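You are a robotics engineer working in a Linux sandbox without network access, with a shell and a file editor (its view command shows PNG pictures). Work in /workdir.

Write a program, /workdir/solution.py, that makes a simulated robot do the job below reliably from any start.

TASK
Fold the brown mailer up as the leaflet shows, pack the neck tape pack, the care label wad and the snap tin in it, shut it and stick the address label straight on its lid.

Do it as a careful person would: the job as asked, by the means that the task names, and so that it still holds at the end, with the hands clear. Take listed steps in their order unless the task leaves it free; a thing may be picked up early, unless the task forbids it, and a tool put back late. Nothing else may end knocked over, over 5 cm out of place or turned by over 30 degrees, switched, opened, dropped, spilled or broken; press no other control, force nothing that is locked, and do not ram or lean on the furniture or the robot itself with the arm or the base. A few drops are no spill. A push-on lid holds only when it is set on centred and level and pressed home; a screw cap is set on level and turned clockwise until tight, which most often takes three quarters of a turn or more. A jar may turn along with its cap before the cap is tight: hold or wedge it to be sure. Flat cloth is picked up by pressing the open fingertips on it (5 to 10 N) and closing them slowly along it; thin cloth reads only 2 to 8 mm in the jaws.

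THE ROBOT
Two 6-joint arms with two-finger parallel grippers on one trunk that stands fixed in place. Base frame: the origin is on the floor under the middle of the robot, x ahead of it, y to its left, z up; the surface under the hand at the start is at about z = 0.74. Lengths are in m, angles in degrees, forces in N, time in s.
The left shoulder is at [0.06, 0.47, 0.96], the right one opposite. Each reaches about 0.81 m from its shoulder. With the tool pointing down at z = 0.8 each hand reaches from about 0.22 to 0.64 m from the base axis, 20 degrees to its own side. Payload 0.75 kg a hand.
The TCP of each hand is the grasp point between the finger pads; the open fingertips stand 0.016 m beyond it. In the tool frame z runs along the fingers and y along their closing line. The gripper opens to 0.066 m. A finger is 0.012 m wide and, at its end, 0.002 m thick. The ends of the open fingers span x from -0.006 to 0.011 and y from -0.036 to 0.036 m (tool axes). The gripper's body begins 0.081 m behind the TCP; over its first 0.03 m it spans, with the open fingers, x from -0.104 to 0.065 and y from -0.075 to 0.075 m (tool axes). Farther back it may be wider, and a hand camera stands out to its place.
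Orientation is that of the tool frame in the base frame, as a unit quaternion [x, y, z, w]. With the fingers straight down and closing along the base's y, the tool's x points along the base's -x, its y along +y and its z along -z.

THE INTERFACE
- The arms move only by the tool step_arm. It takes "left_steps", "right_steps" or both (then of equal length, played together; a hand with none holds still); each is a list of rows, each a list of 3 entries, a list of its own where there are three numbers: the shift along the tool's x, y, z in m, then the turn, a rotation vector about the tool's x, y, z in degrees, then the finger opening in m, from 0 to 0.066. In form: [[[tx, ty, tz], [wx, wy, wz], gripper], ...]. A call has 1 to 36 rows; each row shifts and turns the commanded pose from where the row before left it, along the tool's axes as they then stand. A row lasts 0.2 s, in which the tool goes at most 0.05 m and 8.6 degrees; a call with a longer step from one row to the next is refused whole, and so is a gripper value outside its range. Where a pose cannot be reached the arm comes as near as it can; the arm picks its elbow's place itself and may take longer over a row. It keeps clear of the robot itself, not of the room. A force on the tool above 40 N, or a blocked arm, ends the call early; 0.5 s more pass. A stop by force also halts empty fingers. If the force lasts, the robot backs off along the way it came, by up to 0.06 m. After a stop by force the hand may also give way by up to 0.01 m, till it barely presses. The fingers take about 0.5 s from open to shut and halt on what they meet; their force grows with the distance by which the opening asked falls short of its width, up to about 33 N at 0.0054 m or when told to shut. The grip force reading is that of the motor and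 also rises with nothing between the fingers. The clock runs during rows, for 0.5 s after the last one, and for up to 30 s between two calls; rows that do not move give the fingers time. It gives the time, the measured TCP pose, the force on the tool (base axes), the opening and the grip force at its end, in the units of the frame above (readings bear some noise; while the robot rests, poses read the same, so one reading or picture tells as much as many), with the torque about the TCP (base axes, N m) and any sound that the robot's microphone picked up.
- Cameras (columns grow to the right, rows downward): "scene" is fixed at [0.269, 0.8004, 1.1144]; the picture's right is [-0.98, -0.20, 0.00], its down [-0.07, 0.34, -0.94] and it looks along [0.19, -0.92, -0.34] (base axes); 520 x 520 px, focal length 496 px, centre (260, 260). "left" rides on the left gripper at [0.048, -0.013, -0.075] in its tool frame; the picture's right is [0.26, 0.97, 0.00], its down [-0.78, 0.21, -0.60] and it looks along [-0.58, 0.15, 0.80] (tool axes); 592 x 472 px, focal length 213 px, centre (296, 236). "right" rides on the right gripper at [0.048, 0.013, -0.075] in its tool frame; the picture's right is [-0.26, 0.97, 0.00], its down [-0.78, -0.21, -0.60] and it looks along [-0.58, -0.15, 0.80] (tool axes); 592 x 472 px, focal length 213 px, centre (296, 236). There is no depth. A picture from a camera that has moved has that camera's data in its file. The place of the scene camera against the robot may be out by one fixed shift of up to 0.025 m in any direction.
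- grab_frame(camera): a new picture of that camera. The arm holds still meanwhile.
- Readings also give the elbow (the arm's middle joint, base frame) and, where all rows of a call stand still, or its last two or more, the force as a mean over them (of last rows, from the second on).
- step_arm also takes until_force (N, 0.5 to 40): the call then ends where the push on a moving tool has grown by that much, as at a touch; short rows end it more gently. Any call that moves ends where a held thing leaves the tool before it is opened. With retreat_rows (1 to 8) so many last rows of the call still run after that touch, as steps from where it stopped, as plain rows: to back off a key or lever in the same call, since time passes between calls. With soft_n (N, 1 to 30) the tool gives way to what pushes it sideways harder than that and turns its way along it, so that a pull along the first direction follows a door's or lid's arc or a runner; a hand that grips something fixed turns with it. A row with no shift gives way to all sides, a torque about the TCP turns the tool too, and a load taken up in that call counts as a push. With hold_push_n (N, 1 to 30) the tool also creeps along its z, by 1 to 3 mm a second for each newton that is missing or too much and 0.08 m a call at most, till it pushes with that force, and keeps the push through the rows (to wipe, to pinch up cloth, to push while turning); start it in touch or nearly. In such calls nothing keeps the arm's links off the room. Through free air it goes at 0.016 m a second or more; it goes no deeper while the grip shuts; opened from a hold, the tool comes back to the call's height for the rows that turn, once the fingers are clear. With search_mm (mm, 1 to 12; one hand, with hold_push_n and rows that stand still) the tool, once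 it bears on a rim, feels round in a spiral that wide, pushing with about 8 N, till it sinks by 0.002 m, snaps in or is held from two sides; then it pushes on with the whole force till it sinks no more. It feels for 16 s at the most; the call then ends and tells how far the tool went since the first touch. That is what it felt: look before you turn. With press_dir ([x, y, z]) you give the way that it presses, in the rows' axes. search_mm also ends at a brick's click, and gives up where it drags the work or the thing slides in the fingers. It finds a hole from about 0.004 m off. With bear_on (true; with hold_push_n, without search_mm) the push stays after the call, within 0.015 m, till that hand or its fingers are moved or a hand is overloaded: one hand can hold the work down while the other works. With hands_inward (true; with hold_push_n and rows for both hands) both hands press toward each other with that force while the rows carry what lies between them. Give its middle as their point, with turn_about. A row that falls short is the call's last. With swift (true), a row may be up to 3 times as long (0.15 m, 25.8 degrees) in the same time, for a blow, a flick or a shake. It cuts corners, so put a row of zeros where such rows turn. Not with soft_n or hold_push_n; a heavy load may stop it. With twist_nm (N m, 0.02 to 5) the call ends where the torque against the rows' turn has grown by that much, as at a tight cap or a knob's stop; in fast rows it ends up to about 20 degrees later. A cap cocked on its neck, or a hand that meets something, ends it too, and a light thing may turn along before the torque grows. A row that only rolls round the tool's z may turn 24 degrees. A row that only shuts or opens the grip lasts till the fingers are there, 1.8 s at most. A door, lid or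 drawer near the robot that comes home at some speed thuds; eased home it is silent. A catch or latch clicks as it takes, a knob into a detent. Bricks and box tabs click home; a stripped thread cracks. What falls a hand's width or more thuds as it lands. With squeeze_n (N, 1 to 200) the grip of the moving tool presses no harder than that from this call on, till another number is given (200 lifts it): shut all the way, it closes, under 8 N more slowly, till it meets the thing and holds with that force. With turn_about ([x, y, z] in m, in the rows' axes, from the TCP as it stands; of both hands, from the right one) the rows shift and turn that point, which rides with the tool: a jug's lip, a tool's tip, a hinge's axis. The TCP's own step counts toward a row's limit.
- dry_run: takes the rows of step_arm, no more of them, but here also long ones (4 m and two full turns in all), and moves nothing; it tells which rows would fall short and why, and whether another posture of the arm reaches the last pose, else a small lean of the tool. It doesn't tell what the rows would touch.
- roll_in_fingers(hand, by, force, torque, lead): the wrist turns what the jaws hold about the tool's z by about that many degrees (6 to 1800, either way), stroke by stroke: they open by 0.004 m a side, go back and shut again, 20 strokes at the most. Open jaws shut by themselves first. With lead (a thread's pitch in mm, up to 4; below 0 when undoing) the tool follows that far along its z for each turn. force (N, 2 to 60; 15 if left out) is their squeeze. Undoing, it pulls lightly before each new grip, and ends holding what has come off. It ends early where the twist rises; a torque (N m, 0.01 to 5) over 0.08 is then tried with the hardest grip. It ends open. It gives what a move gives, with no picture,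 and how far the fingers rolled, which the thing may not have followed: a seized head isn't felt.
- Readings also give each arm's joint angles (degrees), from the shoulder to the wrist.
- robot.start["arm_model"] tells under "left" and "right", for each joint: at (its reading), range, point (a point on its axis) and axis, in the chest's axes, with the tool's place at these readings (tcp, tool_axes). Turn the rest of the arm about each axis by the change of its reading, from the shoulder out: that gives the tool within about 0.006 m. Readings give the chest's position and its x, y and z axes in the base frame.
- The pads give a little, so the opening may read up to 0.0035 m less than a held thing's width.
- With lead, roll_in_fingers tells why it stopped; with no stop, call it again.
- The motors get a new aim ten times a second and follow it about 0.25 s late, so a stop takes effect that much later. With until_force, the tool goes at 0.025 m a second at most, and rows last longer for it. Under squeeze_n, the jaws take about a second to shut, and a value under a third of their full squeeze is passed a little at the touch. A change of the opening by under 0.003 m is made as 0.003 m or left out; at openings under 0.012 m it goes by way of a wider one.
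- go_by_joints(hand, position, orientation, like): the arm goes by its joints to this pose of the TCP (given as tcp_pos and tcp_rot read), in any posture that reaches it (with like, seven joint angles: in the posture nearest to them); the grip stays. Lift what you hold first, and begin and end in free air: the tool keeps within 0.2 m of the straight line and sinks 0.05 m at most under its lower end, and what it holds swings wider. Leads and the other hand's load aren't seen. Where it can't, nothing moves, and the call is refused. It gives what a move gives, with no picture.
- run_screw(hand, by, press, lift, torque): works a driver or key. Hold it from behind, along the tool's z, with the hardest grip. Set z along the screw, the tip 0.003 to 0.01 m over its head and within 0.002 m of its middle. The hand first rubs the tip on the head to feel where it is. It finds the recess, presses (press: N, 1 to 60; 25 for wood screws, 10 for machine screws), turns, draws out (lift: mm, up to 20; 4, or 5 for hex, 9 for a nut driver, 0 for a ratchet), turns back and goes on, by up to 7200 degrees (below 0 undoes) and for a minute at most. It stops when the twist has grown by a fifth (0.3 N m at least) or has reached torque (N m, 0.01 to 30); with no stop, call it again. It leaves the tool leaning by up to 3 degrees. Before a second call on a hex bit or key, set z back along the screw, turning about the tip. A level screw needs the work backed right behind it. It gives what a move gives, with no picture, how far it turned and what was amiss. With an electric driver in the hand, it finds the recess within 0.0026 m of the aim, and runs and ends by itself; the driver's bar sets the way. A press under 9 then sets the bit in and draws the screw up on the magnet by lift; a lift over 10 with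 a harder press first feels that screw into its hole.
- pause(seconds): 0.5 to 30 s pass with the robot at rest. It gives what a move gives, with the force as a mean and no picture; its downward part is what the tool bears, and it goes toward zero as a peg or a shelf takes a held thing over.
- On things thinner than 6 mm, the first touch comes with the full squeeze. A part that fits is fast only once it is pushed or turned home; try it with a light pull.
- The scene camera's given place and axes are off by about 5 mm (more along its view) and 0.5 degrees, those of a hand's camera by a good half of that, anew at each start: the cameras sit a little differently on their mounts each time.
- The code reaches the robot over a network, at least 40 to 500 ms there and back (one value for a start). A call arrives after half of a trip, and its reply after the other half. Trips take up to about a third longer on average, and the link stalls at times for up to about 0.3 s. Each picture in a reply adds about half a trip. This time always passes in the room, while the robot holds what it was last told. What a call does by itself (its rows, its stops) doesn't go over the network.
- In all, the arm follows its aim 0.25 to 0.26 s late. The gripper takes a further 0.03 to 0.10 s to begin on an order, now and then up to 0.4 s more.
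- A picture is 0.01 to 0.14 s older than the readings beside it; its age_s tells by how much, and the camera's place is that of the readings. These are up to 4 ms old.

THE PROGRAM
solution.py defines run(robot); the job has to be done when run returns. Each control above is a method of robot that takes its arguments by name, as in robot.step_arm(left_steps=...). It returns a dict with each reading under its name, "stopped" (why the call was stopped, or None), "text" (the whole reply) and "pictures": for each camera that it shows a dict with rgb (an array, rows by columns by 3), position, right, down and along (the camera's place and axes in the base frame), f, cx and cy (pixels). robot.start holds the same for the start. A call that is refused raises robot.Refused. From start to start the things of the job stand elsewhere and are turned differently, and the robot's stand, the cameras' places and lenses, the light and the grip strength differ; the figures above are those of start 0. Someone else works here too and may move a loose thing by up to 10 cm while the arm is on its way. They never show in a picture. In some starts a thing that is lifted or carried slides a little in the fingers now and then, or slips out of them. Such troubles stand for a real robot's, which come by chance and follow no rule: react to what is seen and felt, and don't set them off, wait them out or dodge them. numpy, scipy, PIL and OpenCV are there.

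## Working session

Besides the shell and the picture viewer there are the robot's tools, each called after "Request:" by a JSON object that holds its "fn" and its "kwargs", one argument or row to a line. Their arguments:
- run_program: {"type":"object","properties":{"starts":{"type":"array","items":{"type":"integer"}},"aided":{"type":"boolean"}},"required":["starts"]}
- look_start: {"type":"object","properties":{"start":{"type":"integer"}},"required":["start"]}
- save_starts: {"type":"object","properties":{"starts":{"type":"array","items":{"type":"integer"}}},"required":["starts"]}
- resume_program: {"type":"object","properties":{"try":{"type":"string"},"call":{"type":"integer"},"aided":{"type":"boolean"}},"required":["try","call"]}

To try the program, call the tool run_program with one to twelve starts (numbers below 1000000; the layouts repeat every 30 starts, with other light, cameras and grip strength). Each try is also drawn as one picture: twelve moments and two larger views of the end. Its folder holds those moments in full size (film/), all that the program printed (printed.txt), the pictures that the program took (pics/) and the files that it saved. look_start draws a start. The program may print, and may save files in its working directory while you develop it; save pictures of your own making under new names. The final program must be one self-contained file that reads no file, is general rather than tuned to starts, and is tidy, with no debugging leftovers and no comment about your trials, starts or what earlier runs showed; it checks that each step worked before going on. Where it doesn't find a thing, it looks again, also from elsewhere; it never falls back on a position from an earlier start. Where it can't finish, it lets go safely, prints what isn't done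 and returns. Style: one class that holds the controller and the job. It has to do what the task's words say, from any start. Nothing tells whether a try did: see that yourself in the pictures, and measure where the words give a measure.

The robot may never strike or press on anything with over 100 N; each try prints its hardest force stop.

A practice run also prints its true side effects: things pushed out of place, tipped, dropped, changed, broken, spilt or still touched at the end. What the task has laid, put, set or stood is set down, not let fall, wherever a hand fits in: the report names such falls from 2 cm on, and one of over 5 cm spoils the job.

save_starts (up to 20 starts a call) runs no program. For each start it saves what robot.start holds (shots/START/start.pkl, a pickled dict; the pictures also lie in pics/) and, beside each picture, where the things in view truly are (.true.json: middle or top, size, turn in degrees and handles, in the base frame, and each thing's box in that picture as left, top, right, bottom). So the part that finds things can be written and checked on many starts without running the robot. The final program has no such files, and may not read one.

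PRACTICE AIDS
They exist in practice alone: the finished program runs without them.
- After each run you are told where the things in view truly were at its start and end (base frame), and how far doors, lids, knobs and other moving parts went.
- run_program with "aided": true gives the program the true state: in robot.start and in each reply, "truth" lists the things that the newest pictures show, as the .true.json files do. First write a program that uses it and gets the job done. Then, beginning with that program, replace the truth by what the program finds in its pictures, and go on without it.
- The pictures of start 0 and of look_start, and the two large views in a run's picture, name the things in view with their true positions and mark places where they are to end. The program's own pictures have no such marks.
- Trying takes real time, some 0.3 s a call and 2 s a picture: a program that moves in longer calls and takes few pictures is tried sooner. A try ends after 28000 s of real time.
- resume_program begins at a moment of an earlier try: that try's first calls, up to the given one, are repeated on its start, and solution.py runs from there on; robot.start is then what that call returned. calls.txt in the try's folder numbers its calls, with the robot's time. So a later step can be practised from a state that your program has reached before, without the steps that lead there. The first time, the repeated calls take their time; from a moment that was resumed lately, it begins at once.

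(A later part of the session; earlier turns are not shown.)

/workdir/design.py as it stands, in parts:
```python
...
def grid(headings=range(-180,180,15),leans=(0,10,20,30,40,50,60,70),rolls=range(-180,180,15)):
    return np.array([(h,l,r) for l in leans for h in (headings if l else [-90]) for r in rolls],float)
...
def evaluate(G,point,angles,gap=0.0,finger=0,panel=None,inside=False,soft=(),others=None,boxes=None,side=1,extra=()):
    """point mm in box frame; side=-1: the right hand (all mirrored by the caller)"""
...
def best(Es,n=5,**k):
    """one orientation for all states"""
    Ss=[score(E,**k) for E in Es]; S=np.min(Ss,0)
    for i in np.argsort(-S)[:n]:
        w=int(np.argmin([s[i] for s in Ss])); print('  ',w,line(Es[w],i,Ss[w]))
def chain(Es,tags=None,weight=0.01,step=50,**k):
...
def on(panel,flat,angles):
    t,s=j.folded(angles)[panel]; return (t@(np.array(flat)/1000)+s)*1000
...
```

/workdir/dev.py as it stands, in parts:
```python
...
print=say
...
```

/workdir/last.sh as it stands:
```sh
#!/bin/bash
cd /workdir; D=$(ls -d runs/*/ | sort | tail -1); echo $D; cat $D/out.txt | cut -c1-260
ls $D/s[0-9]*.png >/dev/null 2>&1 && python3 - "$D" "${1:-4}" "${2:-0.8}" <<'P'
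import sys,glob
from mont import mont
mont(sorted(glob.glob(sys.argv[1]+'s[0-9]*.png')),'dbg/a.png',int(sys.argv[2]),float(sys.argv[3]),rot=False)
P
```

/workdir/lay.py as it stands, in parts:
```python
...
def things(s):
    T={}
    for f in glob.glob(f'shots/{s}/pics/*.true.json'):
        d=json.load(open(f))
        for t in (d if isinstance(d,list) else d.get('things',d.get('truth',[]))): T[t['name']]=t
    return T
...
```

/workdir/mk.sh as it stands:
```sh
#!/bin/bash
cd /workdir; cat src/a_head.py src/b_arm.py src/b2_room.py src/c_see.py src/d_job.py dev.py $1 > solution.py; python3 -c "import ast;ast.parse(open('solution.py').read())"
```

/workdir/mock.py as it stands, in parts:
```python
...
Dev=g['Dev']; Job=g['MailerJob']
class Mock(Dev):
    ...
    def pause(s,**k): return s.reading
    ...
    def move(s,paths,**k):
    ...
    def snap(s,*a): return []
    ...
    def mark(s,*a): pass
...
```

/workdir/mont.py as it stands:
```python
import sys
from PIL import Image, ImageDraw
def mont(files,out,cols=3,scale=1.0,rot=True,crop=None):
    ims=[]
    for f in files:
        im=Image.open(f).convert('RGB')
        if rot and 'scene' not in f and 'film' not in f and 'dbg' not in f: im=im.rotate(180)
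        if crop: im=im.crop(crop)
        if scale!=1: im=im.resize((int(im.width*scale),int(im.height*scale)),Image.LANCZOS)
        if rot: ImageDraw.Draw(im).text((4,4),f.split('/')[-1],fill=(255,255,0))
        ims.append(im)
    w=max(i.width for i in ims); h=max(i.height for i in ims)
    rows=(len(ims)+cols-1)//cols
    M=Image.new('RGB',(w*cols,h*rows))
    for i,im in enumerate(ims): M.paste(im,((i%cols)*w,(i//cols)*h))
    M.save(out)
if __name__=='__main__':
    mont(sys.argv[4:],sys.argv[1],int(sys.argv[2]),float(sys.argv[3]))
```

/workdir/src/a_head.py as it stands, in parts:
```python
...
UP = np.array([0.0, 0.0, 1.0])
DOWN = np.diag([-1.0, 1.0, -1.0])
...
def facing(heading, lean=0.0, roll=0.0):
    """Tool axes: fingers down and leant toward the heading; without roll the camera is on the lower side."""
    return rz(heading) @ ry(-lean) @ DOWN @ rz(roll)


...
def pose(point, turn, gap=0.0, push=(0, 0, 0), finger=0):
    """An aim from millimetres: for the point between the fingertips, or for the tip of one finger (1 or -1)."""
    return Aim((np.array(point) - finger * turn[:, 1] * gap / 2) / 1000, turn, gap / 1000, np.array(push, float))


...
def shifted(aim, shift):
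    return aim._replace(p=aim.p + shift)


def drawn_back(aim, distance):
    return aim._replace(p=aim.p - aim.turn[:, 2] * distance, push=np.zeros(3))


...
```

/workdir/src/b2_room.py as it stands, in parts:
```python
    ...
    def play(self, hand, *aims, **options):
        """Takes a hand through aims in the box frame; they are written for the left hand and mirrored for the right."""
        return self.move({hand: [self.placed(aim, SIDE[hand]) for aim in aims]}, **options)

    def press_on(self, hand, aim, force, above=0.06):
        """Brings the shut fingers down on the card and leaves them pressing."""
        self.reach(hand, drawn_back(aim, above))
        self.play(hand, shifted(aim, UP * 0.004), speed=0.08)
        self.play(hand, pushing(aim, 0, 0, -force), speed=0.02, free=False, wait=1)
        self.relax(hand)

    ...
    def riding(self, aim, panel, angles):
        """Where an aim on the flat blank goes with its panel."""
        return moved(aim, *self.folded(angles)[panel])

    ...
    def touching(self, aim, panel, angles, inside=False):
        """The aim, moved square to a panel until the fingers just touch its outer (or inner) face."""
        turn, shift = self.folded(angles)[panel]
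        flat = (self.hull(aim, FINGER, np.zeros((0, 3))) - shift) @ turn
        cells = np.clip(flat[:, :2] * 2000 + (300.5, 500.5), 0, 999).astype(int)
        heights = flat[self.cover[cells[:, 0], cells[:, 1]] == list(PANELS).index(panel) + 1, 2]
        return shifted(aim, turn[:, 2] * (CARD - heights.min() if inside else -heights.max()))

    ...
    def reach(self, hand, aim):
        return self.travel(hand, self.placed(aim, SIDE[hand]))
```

```bash
cd /workdir && ./last.sh 5 0.6
```

```text
runs/040_start5/
[167] at155 box [0.406, 0.047, 0.741] 4 t0 F=138 B=64 lfe=-4 lbe=-1 rfe=-4 rbe=-1 lw=16? | l[-15.3 166.8   5.5] F[ 2  0 16] r[-20.4  -8.2  33. ] F[-10 -11   9]
[169] rest box [0.406, 0.047, 0.742] 4 t0 F=77 B=64 lfe=-1 lbe=-1 rfe=-1 rbe=-1 lw=16 | l[-15.5 166.9   5.8] F[ 0  0 18] r[-84.5 -12.9  42.2] F[ 6 13 -4]
[171] at163 box [0.411, 0.048, 0.741] 6 t0 F=140 B=64 lfe=-6 lbe=-1 rfe=-6 rbe=-1 lw=16? | l[-15.  167.3   5.7] F[ 2  0 13] r[-16.7  -6.7  29.9] F[-12 -17  14]
[173] rest box [0.411, 0.048, 0.742] 6 t0 F=80 B=64 lbe=-1 rbe=-1 lw=16 | l[-15.  167.4   5.7] F[ 1  1 15] r[-83.1 -11.2  40.9] F[ 6 13 -3]
[175] at171 box [0.416, 0.05, 0.741] 7 t0 F=140 B=64 lfe=-6 lbe=-1 rfe=-6 rbe=-1 lw=16? | l[-14.8 167.6   5.6] F[ 2  0 13] r[-15.6  -4.6  26.2] F[-14 -16  16]
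[177] rest box [0.416, 0.05, 0.742] 7 t0 F=82 B=64 lfe=-1 lbe=-1 rfe=-1 rbe=-1 lw=16 | l[-15.1 167.5   5.7] F[ 0  1 16] r[-85.4 -14.   42.1] F[ 5 13 -4]
[179] at179 box [0.419, 0.051, 0.741] 9 t0 F=141 B=64 lfe=-7 lbe=-1 rfe=-7 rbe=-1 lw=16? | l[-14.8 167.7   5.6] F[ 3  1 12] r[-13.1  -5.   24.8] F[-13 -17  18]
[181] rest box [0.419, 0.051, 0.742] 9 t0 F=83 B=64 lfe=-1 lbe=-1 rfe=-1 rbe=-1? lw=16 | l[-15.  167.7   5.7] F[ 0  1 16] r[-83.9 -10.9  41. ] F[ 6 13 -4]
[188] front3 box [0.419, 0.051, 0.742] 9 t0 F=83? B=64? lfe=-1 lbe=-1 rfe=-1 rbe=-1? lw=16 | l[-20.9 192.3 168.8] F[ 4 -2 -2] r[ -18.9 -190.   172.3] F[ 7  5 -2]
   fit [422.4  53.5   8.7] {'front': 82.5, 'back': 63.9, 'lid': -0.5, 'left wing': 25.0} [0.2 0.4 0.6]
MARK front3 call 188 t 314.2
[196] a box [0.423, 0.052, 0.742] 7 t0 F=115 B=64? lfe=6 lbe=-1? rfe=-1 rbe=-1 lo=-1 lt=1 lw=16? | l[-66.6 115.1  19.3] F[-9  8  4] r[   2.3 -151.8    8.6] F[-1 -2 16]
[198] b box [0.435, 0.051, 0.742] 4 t0 F=114 B=64? lfe=3 lbe=-1? rfe=-1 rbe=-1 lt=1 lw=16? | l[-50.4 100.9  20.6] F[-7  9  2] r[   3.  -152.6    8.9] F[ 0 -3 18]
[201] g24 box [0.438, 0.05, 0.741] 3 t0 F=105 B=64? lfe=1 lbe=-1? rfe=-1 rbe=-1 lt=1 lw=16? | l[-47.7  66.   22.9] F[-7  5  2] r[   3.3 -153.7    8.9] F[ 0 -3 17]
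gap 0.0236
[203] rest box [0.438, 0.05, 0.741] 3 t0 F=103 B=64? lfe=2 lbe=-1? rfe=-1 rbe=-1 lt=1 lw=16? | l[-53.6 119.3  22.2] F[ 5 -7 -3] r[   3.3 -153.7    8.9] F[ 0 -3 18]
[207] g18 box [0.439, 0.049, 0.742] 2 t0 F=100 B=64? lfe=1 lbe=-1? rfe=-1 rbe=-1 lt=1 lw=16? | l[-51.1  66.2  22.6] F[-7  6  2] r[   3.5 -154.5    8.8] F[ 1 -3 18]
gap 0.0183
[209] rest box [0.439, 0.049, 0.742] 2 t0 F=101 B=64? lfe=2 lbe=-1? rfe=-1 rbe=-1 lt=1 lw=16? | l[-54.8 119.7  23. ] F[ 6 -7 -4] r[   3.5 -154.5    8.8] F[ 0 -4 18]
[213] g12 box [0.439, 0.049, 0.742] 2 t0 F=95 B=64? lfe=1 lbe=-1? rfe=-1 rbe=-1 lt=1 lw=16? | l[-52.9  67.   21.4] F[-6  7  2] r[   3.6 -154.8    8.8] F[-1 -3 18]
gap 0.012
[215] rest box [0.439, 0.049, 0.742] 2 t0 F=103 B=64? lfe=2 lbe=-1? rfe=-1 rbe=-1 lt=1 lw=16? | l[-52.7 119.6  21.7] F[ 5 -7 -4] r[   3.6 -154.7    8.8] F[ 0 -4 19]
[219] g6 box [0.44, 0.048, 0.742] 2 t0 F=88 B=64? lfe=1 lbe=-1? rfe=-1 rbe=-1 lt=1 lw=16? | l[-57.5  68.3  20.3] F[ 5 -7 -3] r[   3.7 -155.1    8.8] F[ 0 -3 19]
gap 0.0056
[221] rest box [0.44, 0.048, 0.742] 2 t0 F=102 B=64? lfe=2 lbe=-1? rfe=-1 rbe=-1 lt=1 lw=16? | l[-52.9 119.8  22. ] F[ 6 -7 -3] r[   3.7 -155.     8.8] F[ 0 -5 18]
MARK ear1 call 225 t 362.5
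```

View /workdir/dbg/a.png

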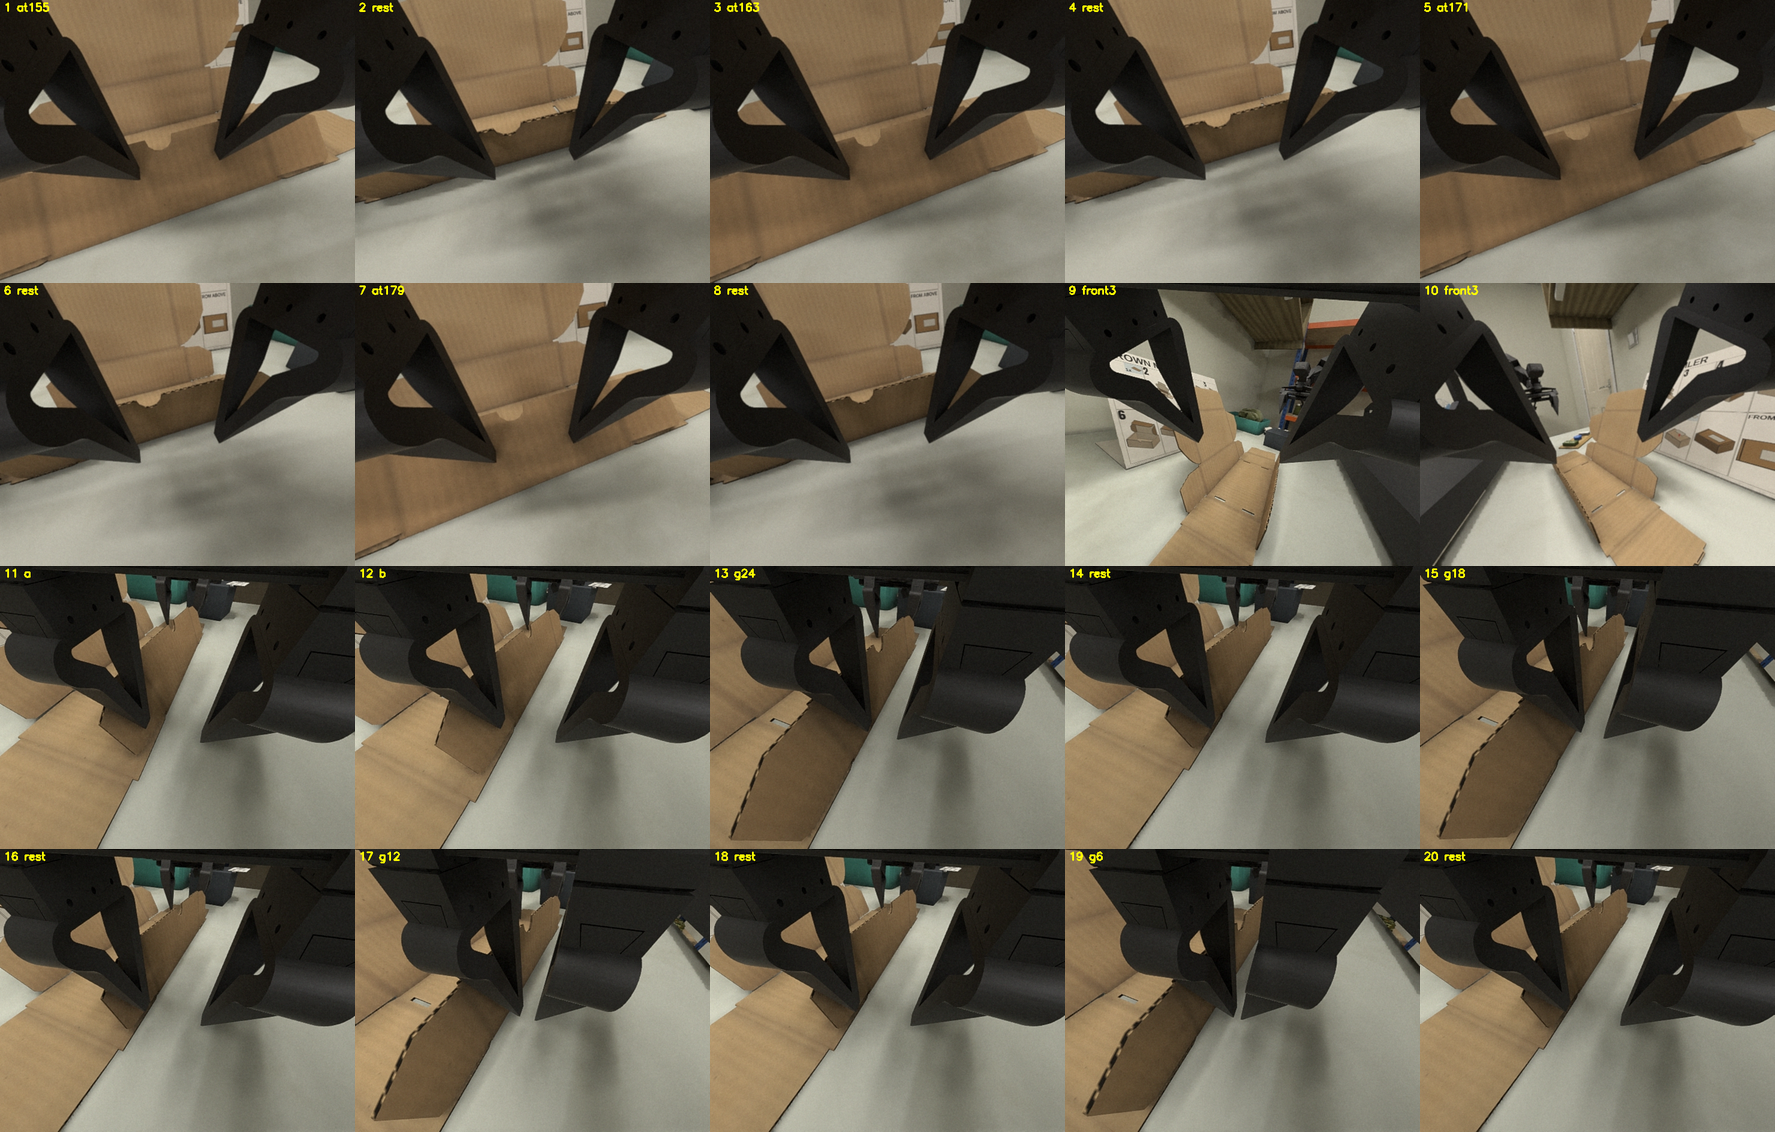

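```bash
cd /workdir && cat > e22.py <<'E'
def run(robot):
    j=Dev(robot,'/workdir/runs/038_start5/front2.pkl'); j.box=np.array([0.4015,0.045,2.8]); j.angles.update(back=64,lid=0)
    L,R='left','right'
    j.press_on(L,pose((-15,165,4),facing(-90,15,0),60),14)
    def push(b): return j.touching(pose(j.riding(pose((-104,12,0),DOWN),'front',{'front':b}).p*1000,facing(-15,10,-15),60),'front',{'front':b})
    b0=j.angles['front']-8
    j.reach(R,shifted(push(b0),UP*0.04+(-0.003,0,0))); j.play(R,push(b0),speed=0.05)
    def cycle(top,hold,n=1):
        for i in range(n):
            j.play(R,*[push(b) for b in np.linspace(80,top,6)],speed=0.08,wait=1,free=False)
            if i==n-1:
                j.snap(f'at{top}',R)
                for k in range(hold): j.reading=j.robot.pause(seconds=15)
                if hold: j.snap(f'held{hold*15}',R)
            j.play(R,*[push(b) for b in np.linspace(top,66,6)],speed=0.08,wait=2)
        j.snap('rest',R)
    cycle(140,0); cycle(140,0,4); cycle(140,1); cycle(140,2); cycle(140,4)
    j.reading=j.robot.pause(seconds=30); j.snap('later',R)
E
./mk.sh e22.py && python3 mock.py e22.py
```

```text
mock ok
```

Request:
{"fn": "resume_program", "kwargs": {
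  "try": "038_start5",
  "call": 159,
  "aided": true
}}

```text
start 5: the program ran to its end; ended at 461 s after 44 calls; force stops 0; side effects: tp box left inner is still touched; picture: runs/041_start5/film.png
truly, at the start (base frame, m): brown mailer middle [0.35, 0.013, 0.741], turned -90.0 degrees; neck tape pack middle [0.432, 0.344, 0.756], turned 131.0 degrees; brown mailer inside top [0.354, 0.013, 0.743], turned -90.0 degrees; care label wad middle [0.531, 0.441, 0.757], turned 138.0 degrees; snap tin middle [0.48, 0.397, 0.757], turned 134.0 degrees; address label middle [0.355, -0.283, 0.816], turned -94.0 degrees; brown mailer front wall middle [0.263, 0.013, 0.741], turned to 0.0 degrees (shut 90.0, open 0.0); brown mailer right front ear middle [0.263, -0.102, 0.741], turned to -0.0 degrees (shut 90.0, open 0.0); trim board middle [0.481, 0.392, 0.744], turned 134.0 degrees; brown mailer right outer wall middle [0.35, -0.112, 0.741], turned to -0.0 degrees (shut 90.0, open 0.0); brown mailer left front ear middle [0.264, 0.128, 0.741], turned to -0.0 degrees (shut 90.0, open 0.0); brown mailer right wall top middle [0.35, -0.147, 0.741], turned to 0.0 degrees (shut 90.0, open 0.0); brown mailer back wall middle [0.439, 0.013, 0.741], turned to -0.0 degrees (shut 90.0, open 0.0); brown mailer left outer wall middle [0.351, 0.138, 0.741], turned to -0.0 degrees (shut 90.0, open 0.0); brown mailer right back ear middle [0.437, -0.102, 0.741], turned to 0.0 degrees (shut 90.0, open 0.0); brown mailer right inner wall middle [0.35, -0.181, 0.741], turned to 0.0 degrees (shut 90.0, open 0.0)
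truly, at the end (base frame, m): brown mailer middle [0.402, 0.046, 0.742], turned -87.0 degrees; neck tape pack middle [0.432, 0.344, 0.756], turned 131.0 degrees; brown mailer inside top [0.406, 0.046, 0.743], turned -87.0 degrees; care label wad middle [0.531, 0.441, 0.757], turned 138.0 degrees; snap tin middle [0.48, 0.397, 0.757], turned 134.0 degrees; address label middle [0.355, -0.283, 0.816], turned -94.0 degrees; brown mailer left wall top middle [0.394, 0.205, 0.741], turned to -0.3 degrees (shut 90.0, open 0.0); brown mailer left inner wall middle [0.392, 0.239, 0.741], turned to 0.3 degrees (shut 90.0, open 0.0); brown mailer front wall middle [0.341, 0.042, 0.772], turned to 80.8 degrees (shut 90.0, open 0.0); brown mailer left outer wall middle [0.395, 0.17, 0.742], turned to 0.0 degrees (shut 90.0, open 0.0); brown mailer left front ear middle [0.334, 0.157, 0.771], turned to -1.3 degrees (shut 90.0, open 0.0); brown mailer left back ear middle [0.466, 0.164, 0.768], turned to -0.8 degrees (shut 90.0, open 0.0); brown mailer right front ear middle [0.346, -0.072, 0.771], turned to -1.3 degrees (shut 90.0, open 0.0); brown mailer right outer wall middle [0.408, -0.079, 0.742], turned to 0.0 degrees (shut 90.0, open 0.0); brown mailer left lid wing middle [0.501, 0.155, 0.85], turned to 15.5 degrees (shut 90.0, open 0.0); brown mailer back wall middle [0.472, 0.049, 0.77], turned to 63.5 degrees (shut 90.0, open 0.0)
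truly, parts that move: brown mailer front wall turns from 90 (shut) to 0 (open) degrees: 0 at the start, 0 to 135.9 on the way, 80.8 at the end; brown mailer right front ear turns from 90 (shut) to 0 (open) degrees: -0 at the start, -1.8 to -0 on the way, -1.3 at the end; brown mailer right outer wall turns from 90 (shut) to 0 (open) degrees: -0 at the start, -0 to -0 on the way, 0 at the end; brown mailer left front ear turns from 90 (shut) to 0 (open) degrees: -0 at the start, -1.8 to -0 on the way, -1.3 at the end; brown mailer right wall top turns from 90 (shut) to 0 (open) degrees: 0 at the start, 0 to 0 on the way, 0 at the end; brown mailer back wall turns from 90 (shut) to 0 (open) degrees: -0 at the start, -0 to 63.5 on the way, 63.5 at the end; brown mailer left outer wall turns from 90 (shut) to 0 (open) degrees: -0 at the start, -0 to -0 on the way, 0 at the end; brown mailer right back ear turns from 90 (shut) to 0 (open) degrees: 0 at the start, -0.9 to 0 on the way, -0.8 at the end
```

```bash
cd /workdir && ./last.sh 5 0.6
```

```text
runs/041_start5/
[167] at140 box [0.401, 0.045, 0.742] 3 t0 F=133 B=64 lbe=-1 rbe=-1 lw=16? | l[-14.9 165.8   5.9] F[ 2 -2 13] r[-29.7  -9.9  36.7] F[-10 -13   4]
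[169] rest box [0.401, 0.045, 0.742] 3 t0 F=75 B=64 lbe=-1 rbe=-1 lw=16 | l[-15.1 165.9   5.9] F[ 1 -1 14] r[-89.8 -12.1  40. ] F[ 6 13 -3]
[177] at140 box [0.401, 0.045, 0.741] 3 t0 F=132 B=64 lbe=-1 rbe=-1 lw=16? | l[-15.2 165.9   5.9] F[ 1 -1 14] r[-29.6 -10.   38.2] F[-10 -12   3]
[179] rest box [0.401, 0.045, 0.742] 3 t0 F=78 B=64 lbe=-1 rbe=-1 lw=16 | l[-15.2 165.9   5.9] F[ 2  0 15] r[-88.  -13.2  38. ] F[ 6 12 -4]
[181] at140 box [0.401, 0.045, 0.741] 3 t0 F=133 B=64 lbe=-1 rbe=-1 lw=16? | l[-15.4 166.    5.9] F[ 1 -1 14] r[-28.7  -9.5  37.3] F[-11 -14   3]
[183] held15 box [0.401, 0.045, 0.741] 3 t0 F=135 B=64 lbe=-1 rbe=-1 lw=16? | l[-15.1 166.3   5.9] F[ 1  0 14] r[-27.4  -9.3  36.6] F[-6 -4  2]
[185] rest box [0.401, 0.045, 0.742] 3 t0 F=80 B=64 lbe=-1 rbe=-1 lw=16 | l[-15.1 166.3   5.9] F[ 2 -1 16] r[-90.9 -11.   37.6] F[ 6 12 -3]
[187] at140 box [0.401, 0.045, 0.741] 3 t0 F=132 B=64 lbe=-1 rbe=-1 lw=16? | l[-15.1 166.3   5.9] F[ 2 -1 14] r[-29.9  -9.8  36.6] F[-11 -13   2]
[190] held30 box [0.402, 0.045, 0.741] 3 t0 F=135 B=64 lfe=-1 lbe=-1 rfe=-1 rbe=-1 lw=16? | l[-15.1 166.3   5.9] F[ 1 -1 15] r[-28.  -10.2  35. ] F[-2  0  4]
[192] rest box [0.402, 0.045, 0.742] 3 t0 F=80 B=64 lfe=-1 lbe=-1 rfe=-1 rbe=-1 lw=16 | l[-15.2 166.3   5.9] F[ 1  2 15] r[-89.7 -11.   39.9] F[ 6 13 -3]
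[194] at140 box [0.402, 0.045, 0.741] 3 t0 F=133 B=64 lfe=-1 lbe=-1 rfe=-1 rbe=-1 lw=16? | l[-15.1 166.3   5.9] F[ 2 -1 14] r[-28.8  -8.6  37.2] F[-11 -14   2]
[199] held60 box [0.402, 0.046, 0.741] 3 t0 F=136 B=64 lfe=-2 lbe=-1 rfe=-2 rbe=-1 lw=16? | l[-15.1 166.3   5.9] F[ 1  0 15] r[-26.2  -8.7  35.2] F[-2  1  4]
[201] rest box [0.402, 0.046, 0.742] 3 t0 F=81 B=64 lfe=-1 lbe=-1 rfe=-1 rbe=-1 lw=16 | l[-15.2 166.4   5.9] F[ 1  1 14] r[-88.7 -13.   37.4] F[ 6 13 -4]
[203] later box [0.402, 0.046, 0.742] 3 t0 F=81 B=64 lfe=-1 lbe=-1 rfe=-1 rbe=-1 lw=16 | l[-15.2 166.4   5.9] F[ 1  0 15] r[-89.2 -11.6  43.3] F[ 2  4 -3]
```

```bash
cd /workdir && cat > e23.py <<'E'
def run(robot):
    j=Dev(robot,'/workdir/runs/040_start5/front3.pkl'); j.box=np.array([0.4195,0.051,8.7]); j.angles.update(back=64,lid=0,front=83); j.angles['left wing']=16
    L,R='left','right'
    j.press_on(R,pose((-12,35,4),facing(-90,25,0),40),15)
    def ear(wall,e,heading,lean=50,r=38,w=20,tilt=None):
        s=1 if wall=='back' else -1; name=f'left {wall} ear'
        A={**j.angles,name:e}
        if tilt is not None: A[wall]=tilt
        return j.touching(pose(j.riding(pose((s*(56.6+w),90+r,0),DOWN),name,A).p*1000,facing(heading,lean)),name,A)
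    for wall,hs in (('back',(-100,-95,-60)),('front',(-80,-85,-105))):
        s=1 if wall=='back' else -1
        h=lambda e:np.interp(e,(0,80,140),hs)
        a=shifted(ear(wall,0,h(0)),(s*0.008,0,0))
        j.reach(L,drawn_back(a,0.06)); j.play(L,a,speed=0.06); j.snap('start',L)
        j.play(L,*[ear(wall,e,h(e)) for e in (0,15,30,45)],speed=0.05,free=False); j.snap('45',L)
        j.play(L,*[ear(wall,e,h(e)) for e in (60,75,90)],speed=0.05,free=False); j.snap('90',L)
        j.play(L,*[ear(wall,e,h(e)) for e in (105,120,135)],speed=0.05,free=False); j.snap('135',L)
        j.play(L,*[ear(wall,e,h(e)) for e in (150,)],speed=0.05,free=False); j.reading=j.robot.pause(seconds=8); j.snap('150',L)
        j.play(L,*[ear(wall,e,h(e)) for e in (130,110,90,70)],speed=0.06); j.move({L:drawn_back(j.aim[L],0.07)}); j.snap('rest',L)
        j.angles[f'left {wall} ear']=80
    j.mark('ears')
E
./mk.sh e23.py && python3 mock.py e23.py
```

```text
  line 14 left obst=3
  line 15 left obst=2
  line 14 left ease(j5)=5
  UNREACHABLE left [-82.7 128.   19.4] [  35.9   29.1  140.3  138.1   41.7 -170.8]
FAILED line [14] the left hand cannot reach [0.3 0.2 0.8]
```

```bash
cd /workdir && cat lay.py; cat off.py; ls shots; ls dbg | head -50
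```

```text
import json,glob,numpy as np,cv2
exec(open('src/a_head.py').read().split('class MailerJob')[0])
def things(s):
    T={}
    for f in glob.glob(f'shots/{s}/pics/*.true.json'):
        d=json.load(open(f))
        for t in (d if isinstance(d,list) else d.get('things',d.get('truth',[]))): T[t['name']]=t
    return T
if __name__=='__main__':
  ims=[];names=set()
  for s in range(20):
    T=things(s); names|=set(T)
    im=np.full((330,480,3),255,np.uint8)
    def px(p): p=np.asarray(p); return np.round(np.stack([240-p[...,1]*400,330-(p[...,0]-0.05)*400],-1)).astype(np.int32)
    m=T['brown mailer']
    for P in PANELS.values(): cv2.polylines(im,[px(P.outline@rz(m['yaw']+90)[:2,:2].T+m['centre'][:2])],True,(40,100,160))
    for n,t in T.items():
        if n.startswith('brown') or 'size' not in t: continue
        c=np.array([[1,1],[1,-1],[-1,-1],[-1,1]])*np.array(t['size'][:2])/2
        cv2.polylines(im,[px(c@rz(t.get('yaw',0))[:2,:2].T+t['centre'][:2])],True,(0,0,0))
    cv2.line(im,tuple(px([0.15,1])),tuple(px([0.15,-1])),(0,0,255))
    for y in(.47,-.47): cv2.circle(im,tuple(px([0.06,y])),240,(0,200,0))
    cv2.putText(im,f"{s} {m['centre'][:2]} {m['yaw']+90:.0f}",(5,15),0,0.5,(0,0,0))
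    ims.append(im)
  print([n for n in names if not n.startswith('brown')])
  cv2.imwrite('dbg/a.png',np.vstack([np.hstack(ims[i:i+4]) for i in range(0,20,4)]))
import pickle,numpy as np,os
os.makedirs('/tmp/off',exist_ok=True)
def load(state='/workdir/runs/010_start5/cal.pkl'):
    g={}
    src=''.join(open('/workdir/'+f).read() for f in ('src/a_head.py','src/b_arm.py','src/b2_room.py','src/c_see.py','src/d_job.py','dev.py'))
    src=src.replace("open('moves.pkl'","open('/tmp/off/moves.pkl'").replace("open('out.txt','w')","__import__('sys').stdout")
    exec(compile(src,'sol','exec'),g)
    class R: start={}; Refused=Exception
    return g,g['Dev'](R(),state)


def check(g,j,tag,aims,angles={}):
    from scipy.spatial.distance import cdist
    C=j.card_points(angles,j.box); names=list(g['PANELS']); P={}; o=tag+': '
    for h,a in aims.items():
        pts=j.hull(a); P[h]=pts; d=cdist(pts,C).min(0)
        near=sorted(((d[j.face[1]==i].min(),n) for i,n in enumerate(names)))[:3]
        q=j.joints_for(h,a.p,a.turn)
        o+=f"{h[0]} q={None if q is None else np.round(q).astype(int)} ease={j.comfort(h,a):.0f} low={1000*(pts[:,2].min()-0.74):.0f} "+' '.join(f'{k}:{v*1000:.0f}' for v,k in near if v<0.02)+' | '
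    if len(P)==2: o+=f"hands {1000*cdist(*P.values()).min():.0f}"
    print(o)
def show(b,n=5):
    print(len(b))
    for x in b[:n]: print('   ',round(x[1]*1000),round(x[2]),np.array(x[3])*1000,x[4:7])
0
1
10
11
12
13
14
15
16
17
18
19
2
3
4
5
6
7
8
9
a.png
b.png
fits.pkl
fits2.pkl
m_left.png
m_right.png
m_scene.png
top.npy
```

```bash
cd /workdir && python3 lay.py && python3 -c "
from lay import *
T=things(3)
for n,t in T.items():
    if not n.startswith('brown'): print(t)
"
```

```text
['label feeder', 'address label', 'neck tape pack', 'care label wad', 'snap tin', 'trim board']
{'name': 'neck tape pack', 'centre': [0.496, 0.459, 0.756], 'size': [0.07, 0.036, 0.017], 'yaw': 2.0, 'tilt': 0, 'foot_top_z': [0.748, 0.765], 'box': [287, 173, 317, 216]}
{'name': 'care label wad', 'centre': [0.508, 0.322, 0.757], 'size': [0.058, 0.028, 0.018], 'yaw': 9.0, 'tilt': 0, 'foot_top_z': [0.748, 0.766], 'box': [208, 165, 230, 203]}
{'name': 'snap tin', 'centre': [0.506, 0.389, 0.757], 'size': [0.043, 0.043, 0.018], 'yaw': 5.0, 'tilt': 0, 'foot_top_z': [0.748, 0.766], 'box': [246, 179, 272, 206]}
{'name': 'address label', 'centre': [0.362, -0.22, 0.816], 'size': [0.089, 0.044, 0.0], 'yaw': -67.0, 'tilt': 0, 'foot_top_z': [0.815, 0.816]}
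{'name': 'trim board', 'centre': [0.502, 0.391, 0.744], 'size': [0.11, 0.19, 0.008], 'yaw': 5.0, 'tilt': 0, 'foot_top_z': [0.74, 0.748], 'box': [202, 145, 322, 221]}
```

View /workdir/dbg/a.png

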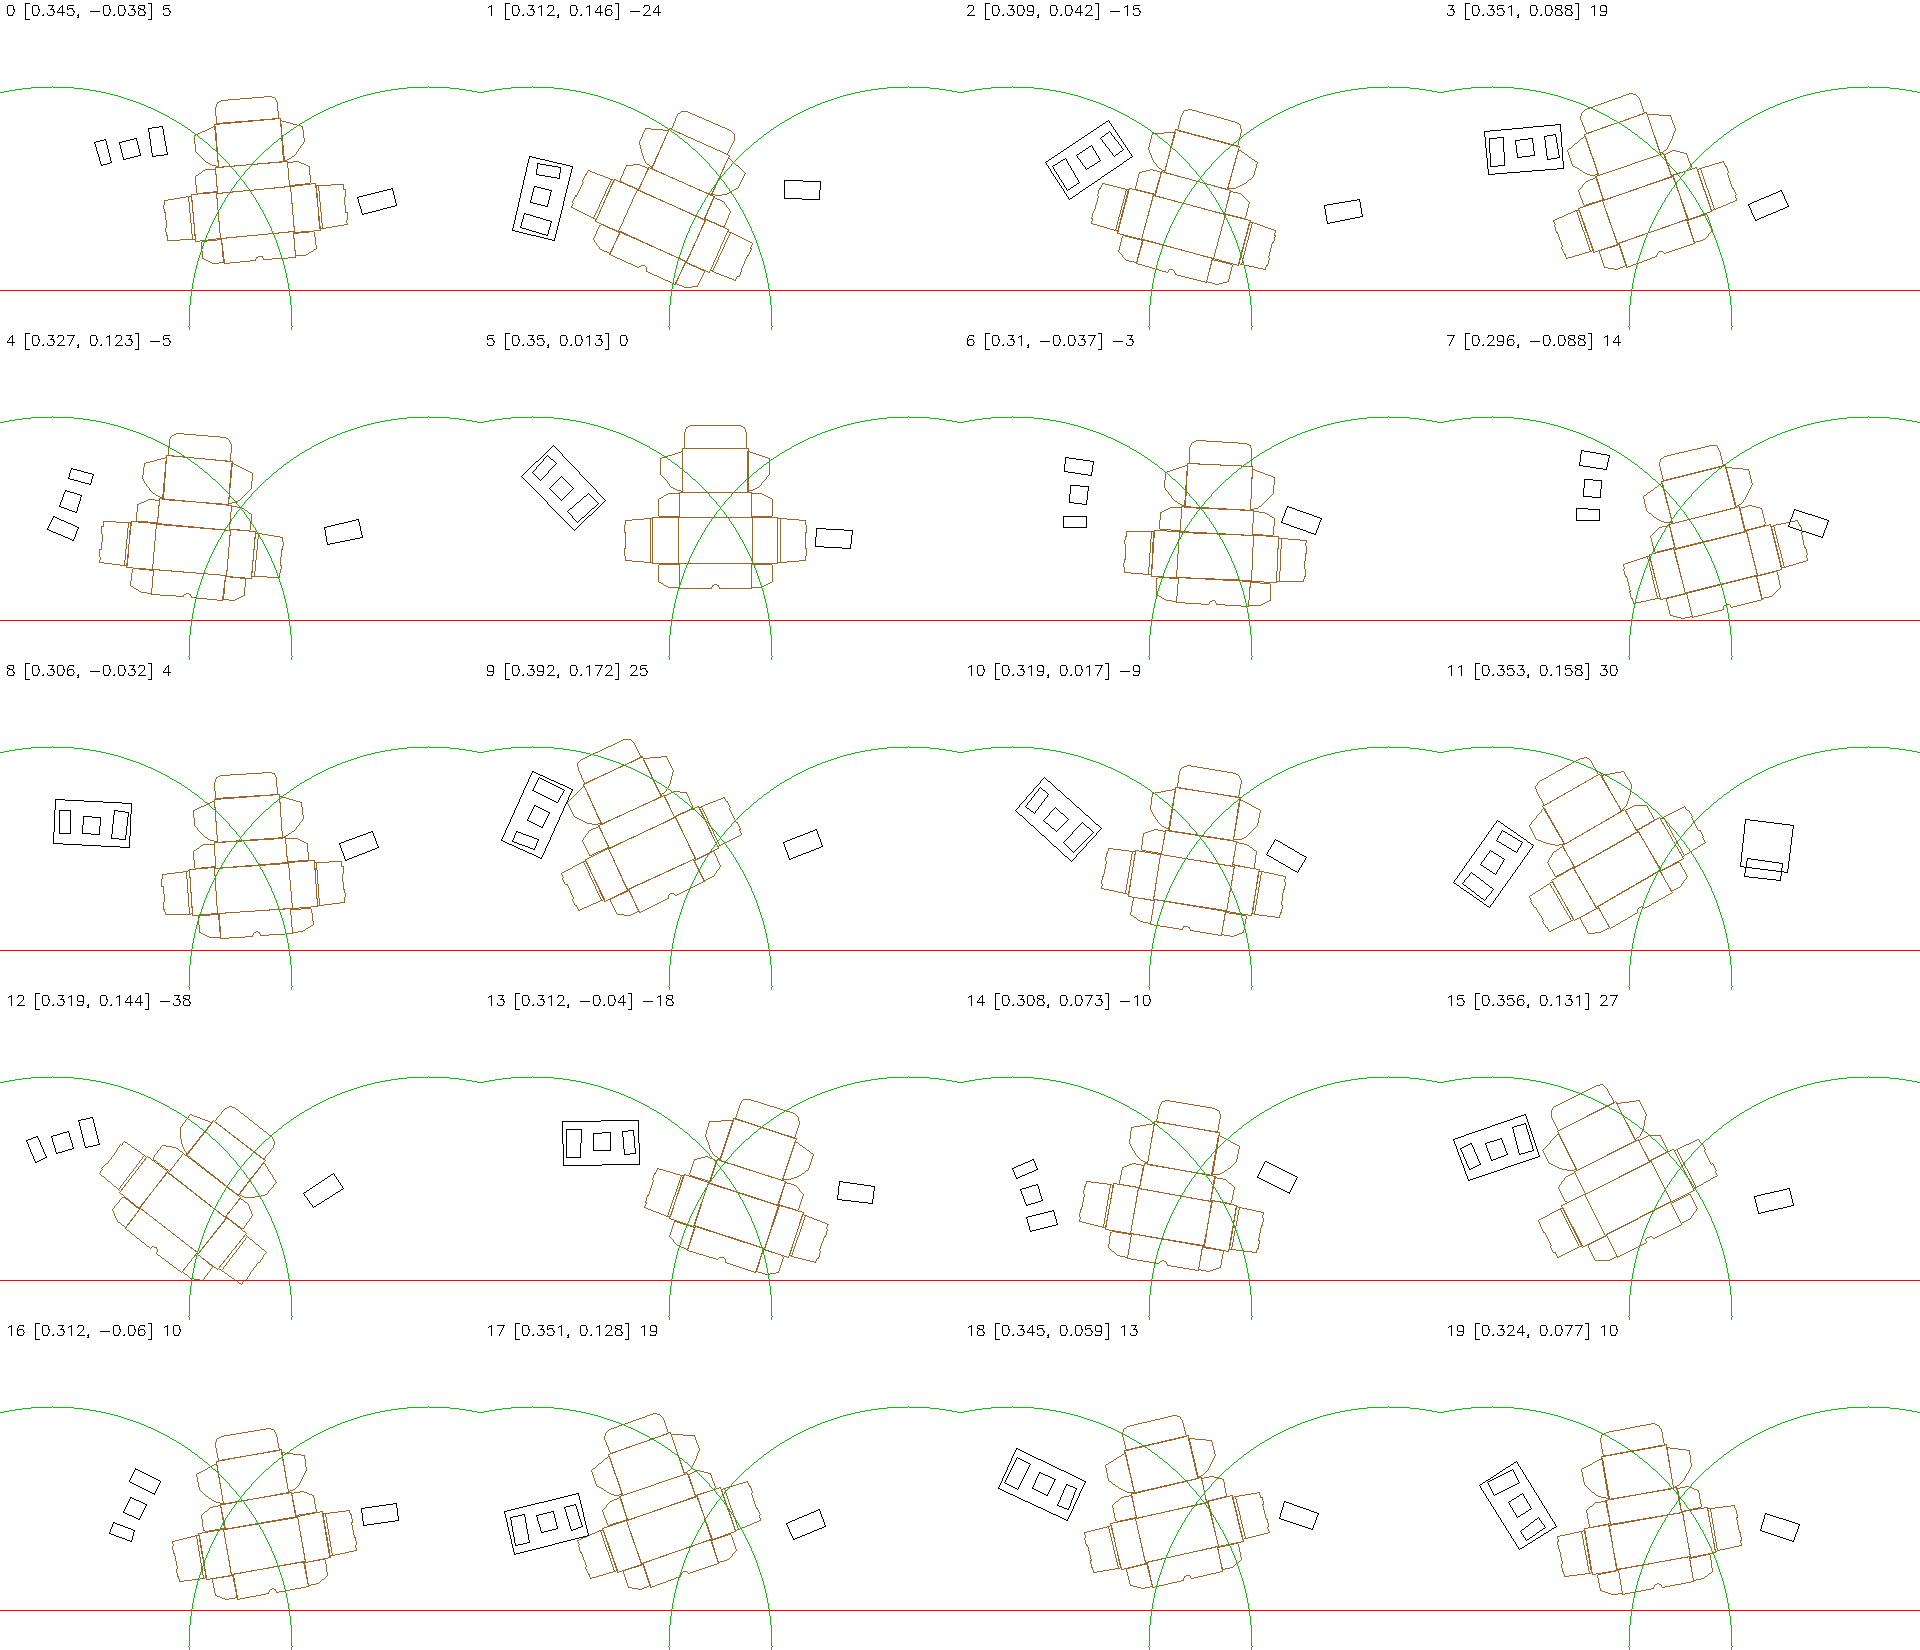

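```bash
cd /workdir && ls shots/14/pics; python3 -c "
from mont import mont
mont(['shots/14/pics/000_scene.png','shots/7/pics/000_scene.png','shots/17/pics/000_scene.png'],'dbg/a.png',3,1.2,rot=False)"
```

```text
000_left.json
000_left.png
000_left.true.json
000_right.json
000_right.png
000_right.true.json
000_scene.json
000_scene.png
000_scene.true.json
```

View /workdir/dbg/a.png

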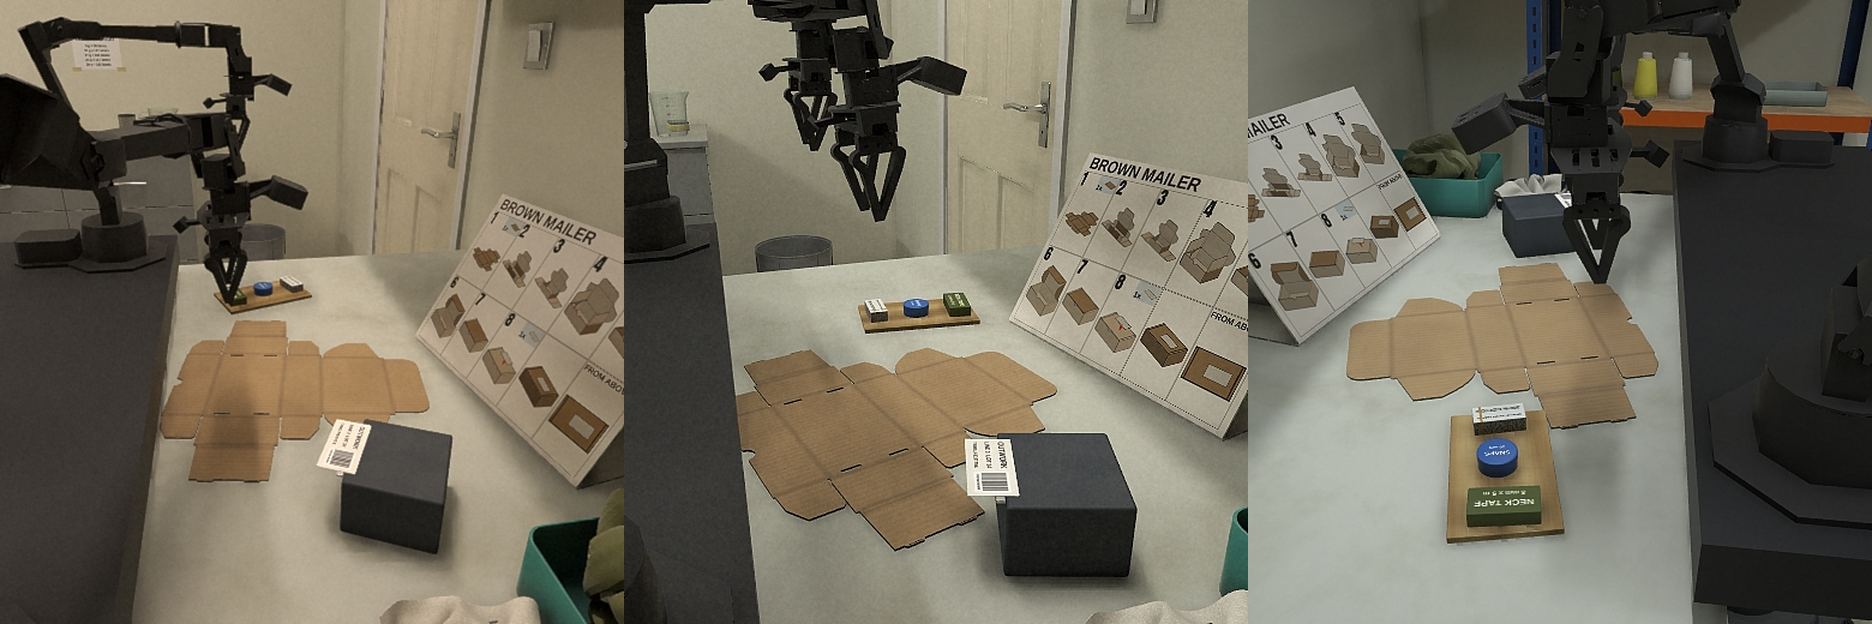

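```bash
cd /workdir && cat > t1.py <<'E'
from design import *
import design
design.BOXES=[(0.315,0.0,0),(0.315,0.06,-12),(0.37,0.04,0),(0.33,-0.08,0)]
G=grid(leans=(10,20,30,35,40,45,50))
base={'front':84,'back':82,'left wing':45}
for wall,s in (('back',1),('front',-1)):
    name=f'left {wall} ear'; Es=[]; es=(0,25,50,75,100,125,145)
    for e in es:
        A={**base,name:e}
        if wall=='front': A['left back ear']=80
        Es.append(evaluate(G,on(name,(s*(56.6+20),90+40,0),A),A,panel=name,soft=('left outer','floor','left top','left inner')))
    print(wall); chain(Es,es,dmax=12,low=50); best(Es,4,dmax=12,low=50)
E
time python3 t1.py
```

```text
back
   0 [-120   35  -45] S=3.00 ease=19 pl=99 low=52 body=23 fing=30 oth=99 d=7 q=[ 31  40  95  45  54 -75]
   25 [-105   35  -45] S=3.00 ease=26 pl=99 low=54 body=21 fing=25 oth=99 d=5 q=[ 33  34 108  56  41 -71]
   50 [-90  35 -45] S=3.00 ease=20 pl=83 low=57 body=21 fing=16 oth=99 d=4 q=[ 38  29 117  71  29 -69]
   75 [-75  20 -15] S=0.86 ease=16 pl=60 low=81 body=6 fing=7 oth=99 d=11 q=[ 48  28 112  23  24 -32]
   100 [ 0 35 75] S=2.75 ease=18 pl=14 low=60 body=18 fing=16 oth=99 d=7 q=[ 68  34 107 -56  40  38]
   125 [ 15  30 120] S=3.00 ease=16 pl=22 low=71 body=22 fing=26 oth=99 d=10 q=[ 68  39  94 -40  51 -10]
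   145 [ 15  30 120] S=2.53 ease=12 pl=32 low=69 body=17 fing=29 oth=99 d=4 q=[ 67  42  88 -39  53 -13]
   6 [-75  50 -30] S=0.88 ease=13 pl=60 low=26 body=6 fing=11 oth=99 d=4 q=[  46   34  120  131   30 -124]
   6 [-75  50 -15] S=0.69 ease=13 pl=56 low=25 body=6 fing=3 oth=99 d=4 q=[  46   34  120  131   30 -139]
   6 [-75  45 -45] S=0.37 ease=8 pl=71 low=39 body=3 fing=6 oth=99 d=4 q=[ 47  33 118 120  23 -98]
   5 [ -75   40 -120] S=0.36 ease=6 pl=60 low=49 body=2 fing=8 oth=99 d=2 q=[ 47  31 118 106  18  -9]
front
   0 [-120   45 -180] S=1.17 ease=31 pl=2 low=20 body=32 fing=30 oth=99 d=21 q=[ 40  31 126  76  46  33]
   25 [-105   35 -135] S=2.98 ease=23 pl=16 low=59 body=25 fing=30 oth=99 d=12 q=[ 43  25 128  75  32   5]
   50 [-90  40 -90] S=3.00 ease=16 pl=28 low=50 body=40 fing=30 oth=99 d=5 q=[ 43  26 130 101  28 -52]
   75 [-90  40 -90] S=3.00 ease=16 pl=39 low=51 body=30 fing=26 oth=99 d=3 q=[ 44  27 126  97  28 -46]
   100 [-90  40 -90] S=3.00 ease=16 pl=41 low=52 body=23 fing=19 oth=99 d=3 q=[ 46  29 123  95  27 -42]
   125 [ -90   40 -105] S=2.72 ease=15 pl=35 low=48 body=18 fing=16 oth=99 d=7 q=[ 48  29 121  95  26 -25]
   145 [ -90   45 -105] S=2.37 ease=17 pl=28 low=36 body=18 fing=10 oth=99 d=8 q=[ 48  31 122 108  30 -38]
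   1 [-90  10  90] S=0.47 ease=11 pl=2 low=98 body=38 fing=30 oth=99 d=25 q=[  57   23  121   11   29 -132]
   4 [-135   20  -15] S=0.24 ease=23 pl=52 low=80 body=1 fing=5 oth=99 d=5 q=[ 49  34  99  27  49 -90]
   5 [-120   45 -105] S=0.22 ease=22 pl=68 low=37 body=4 fing=1 oth=99 d=4 q=[ 41  38 106  66  49 -26]
   6 [-105   50  -75] S=0.22 ease=25 pl=44 low=25 body=2 fing=4 oth=99 d=6 q=[ 43  36 116  91  43 -67]
real	0m8.566s
user	0m13.863s
sys	0m0.338s
```

```bash
cd /workdir && cat > t1.py <<'E'
from design import *
import design
design.BOXES=[(0.315,0.0,0),(0.315,0.06,-12),(0.37,0.04,0),(0.33,-0.08,0)]
G=grid(leans=(0,10,20,25,30,35,40,45))
for wing in (20,45):
  base={'front':84,'back':80,'left wing':wing}
  for wall,s in (('back',1),):
    name=f'left {wall} ear'; Es=[]; es=(0,25,50,75,100,120,140)
    for e in es:
        A={**base,name:e}
        Es.append(evaluate(G,on(name,(s*(56.6+20),90+44,0),A),A,panel=name,soft=('left outer','floor','left top','left inner')))
    print(wall,wing); chain(Es,es,dmax=22,low=45,weight=0.03,step=35); best(Es,3,dmax=22,low=45)
E
time python3 t1.py
```

```text
back 20
   0 [-120   40  -45] S=2.89 ease=19 pl=99 low=43 body=26 fing=27 oth=99 d=5 q=[ 29  41  96  51  56 -80]
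   25 [-120   40  -45] S=2.89 ease=22 pl=99 low=46 body=19 fing=20 oth=99 d=4 q=[ 30  39 101  52  54 -82]
   50 [-60  20  15] S=1.60 ease=12 pl=64 low=80 body=10 fing=11 oth=99 d=15 q=[ 47  26 115  13  20 -39]
   75 [ 0 25 90] S=2.35 ease=15 pl=31 low=84 body=15 fing=30 oth=99 d=12 q=[ 62  30 108 -40  36   4]
   100 [ 0 25 90] S=3.00 ease=17 pl=25 low=85 body=23 fing=30 oth=99 d=11 q=[ 65  32 105 -38  38   4]
   120 [ 0 25 90] S=3.00 ease=19 pl=28 low=85 body=26 fing=30 oth=99 d=7 q=[ 65  35 100 -36  41   2]
   140 [ 0 25 90] S=3.00 ease=18 pl=37 low=83 body=23 fing=30 oth=99 d=5 q=[ 65  37  95 -35  42   0]
   6 [ -75   45 -105] S=1.05 ease=8 pl=66 low=39 body=7 fing=14 oth=99 d=4 q=[ 47  32 118 121  23 -39]
   5 [-75  45 -75] S=0.96 ease=8 pl=60 low=40 body=6 fing=28 oth=99 d=3 q=[ 47  31 122 124  24 -72]
   5 [-75  45 -60] S=0.87 ease=8 pl=57 low=40 body=6 fing=28 oth=99 d=4 q=[ 47  31 122 124  24 -87]
back 45
   0 [-105   35  -45] S=2.94 ease=24 pl=99 low=51 body=20 fing=30 oth=99 d=8 q=[ 31  36 104  54  43 -71]
   25 [-105   30  -45] S=2.96 ease=27 pl=99 low=63 body=20 fing=24 oth=99 d=8 q=[ 35  33 107  48  39 -63]
   50 [-30  10  45] S=0.67 ease=24 pl=72 low=95 body=4 fing=8 oth=99 d=24 q=[ 50  30 106  -6  35 -21]
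   75 [ 0 35 90] S=2.66 ease=16 pl=21 low=64 body=18 fing=25 oth=99 d=13 q=[ 67  31 112 -60  38  26]
   100 [ 0 35 90] S=2.90 ease=18 pl=15 low=65 body=24 fing=21 oth=99 d=8 q=[ 69  33 107 -56  40  23]
   120 [ 0 35 90] S=3.00 ease=19 pl=19 low=65 body=23 fing=23 oth=99 d=5 q=[ 69  36 102 -54  42  21]
   140 [ 0 30 90] S=3.00 ease=18 pl=32 low=73 body=21 fing=30 oth=99 d=5 q=[ 67  37  97 -43  42   9]
   6 [-75  45 -45] S=0.83 ease=8 pl=67 low=41 body=5 fing=12 oth=99 d=4 q=[ 47  32 118 121  23 -99]
   6 [-75  40 -75] S=0.51 ease=6 pl=70 low=50 body=3 fing=9 oth=99 d=4 q=[ 48  32 116 103  17 -50]
   6 [-75  45 -60] S=0.46 ease=8 pl=65 low=39 body=3 fing=11 oth=99 d=4 q=[ 47  32 118 121  23 -84]
real	0m10.200s
user	0m17.325s
sys	0m0.327s
```

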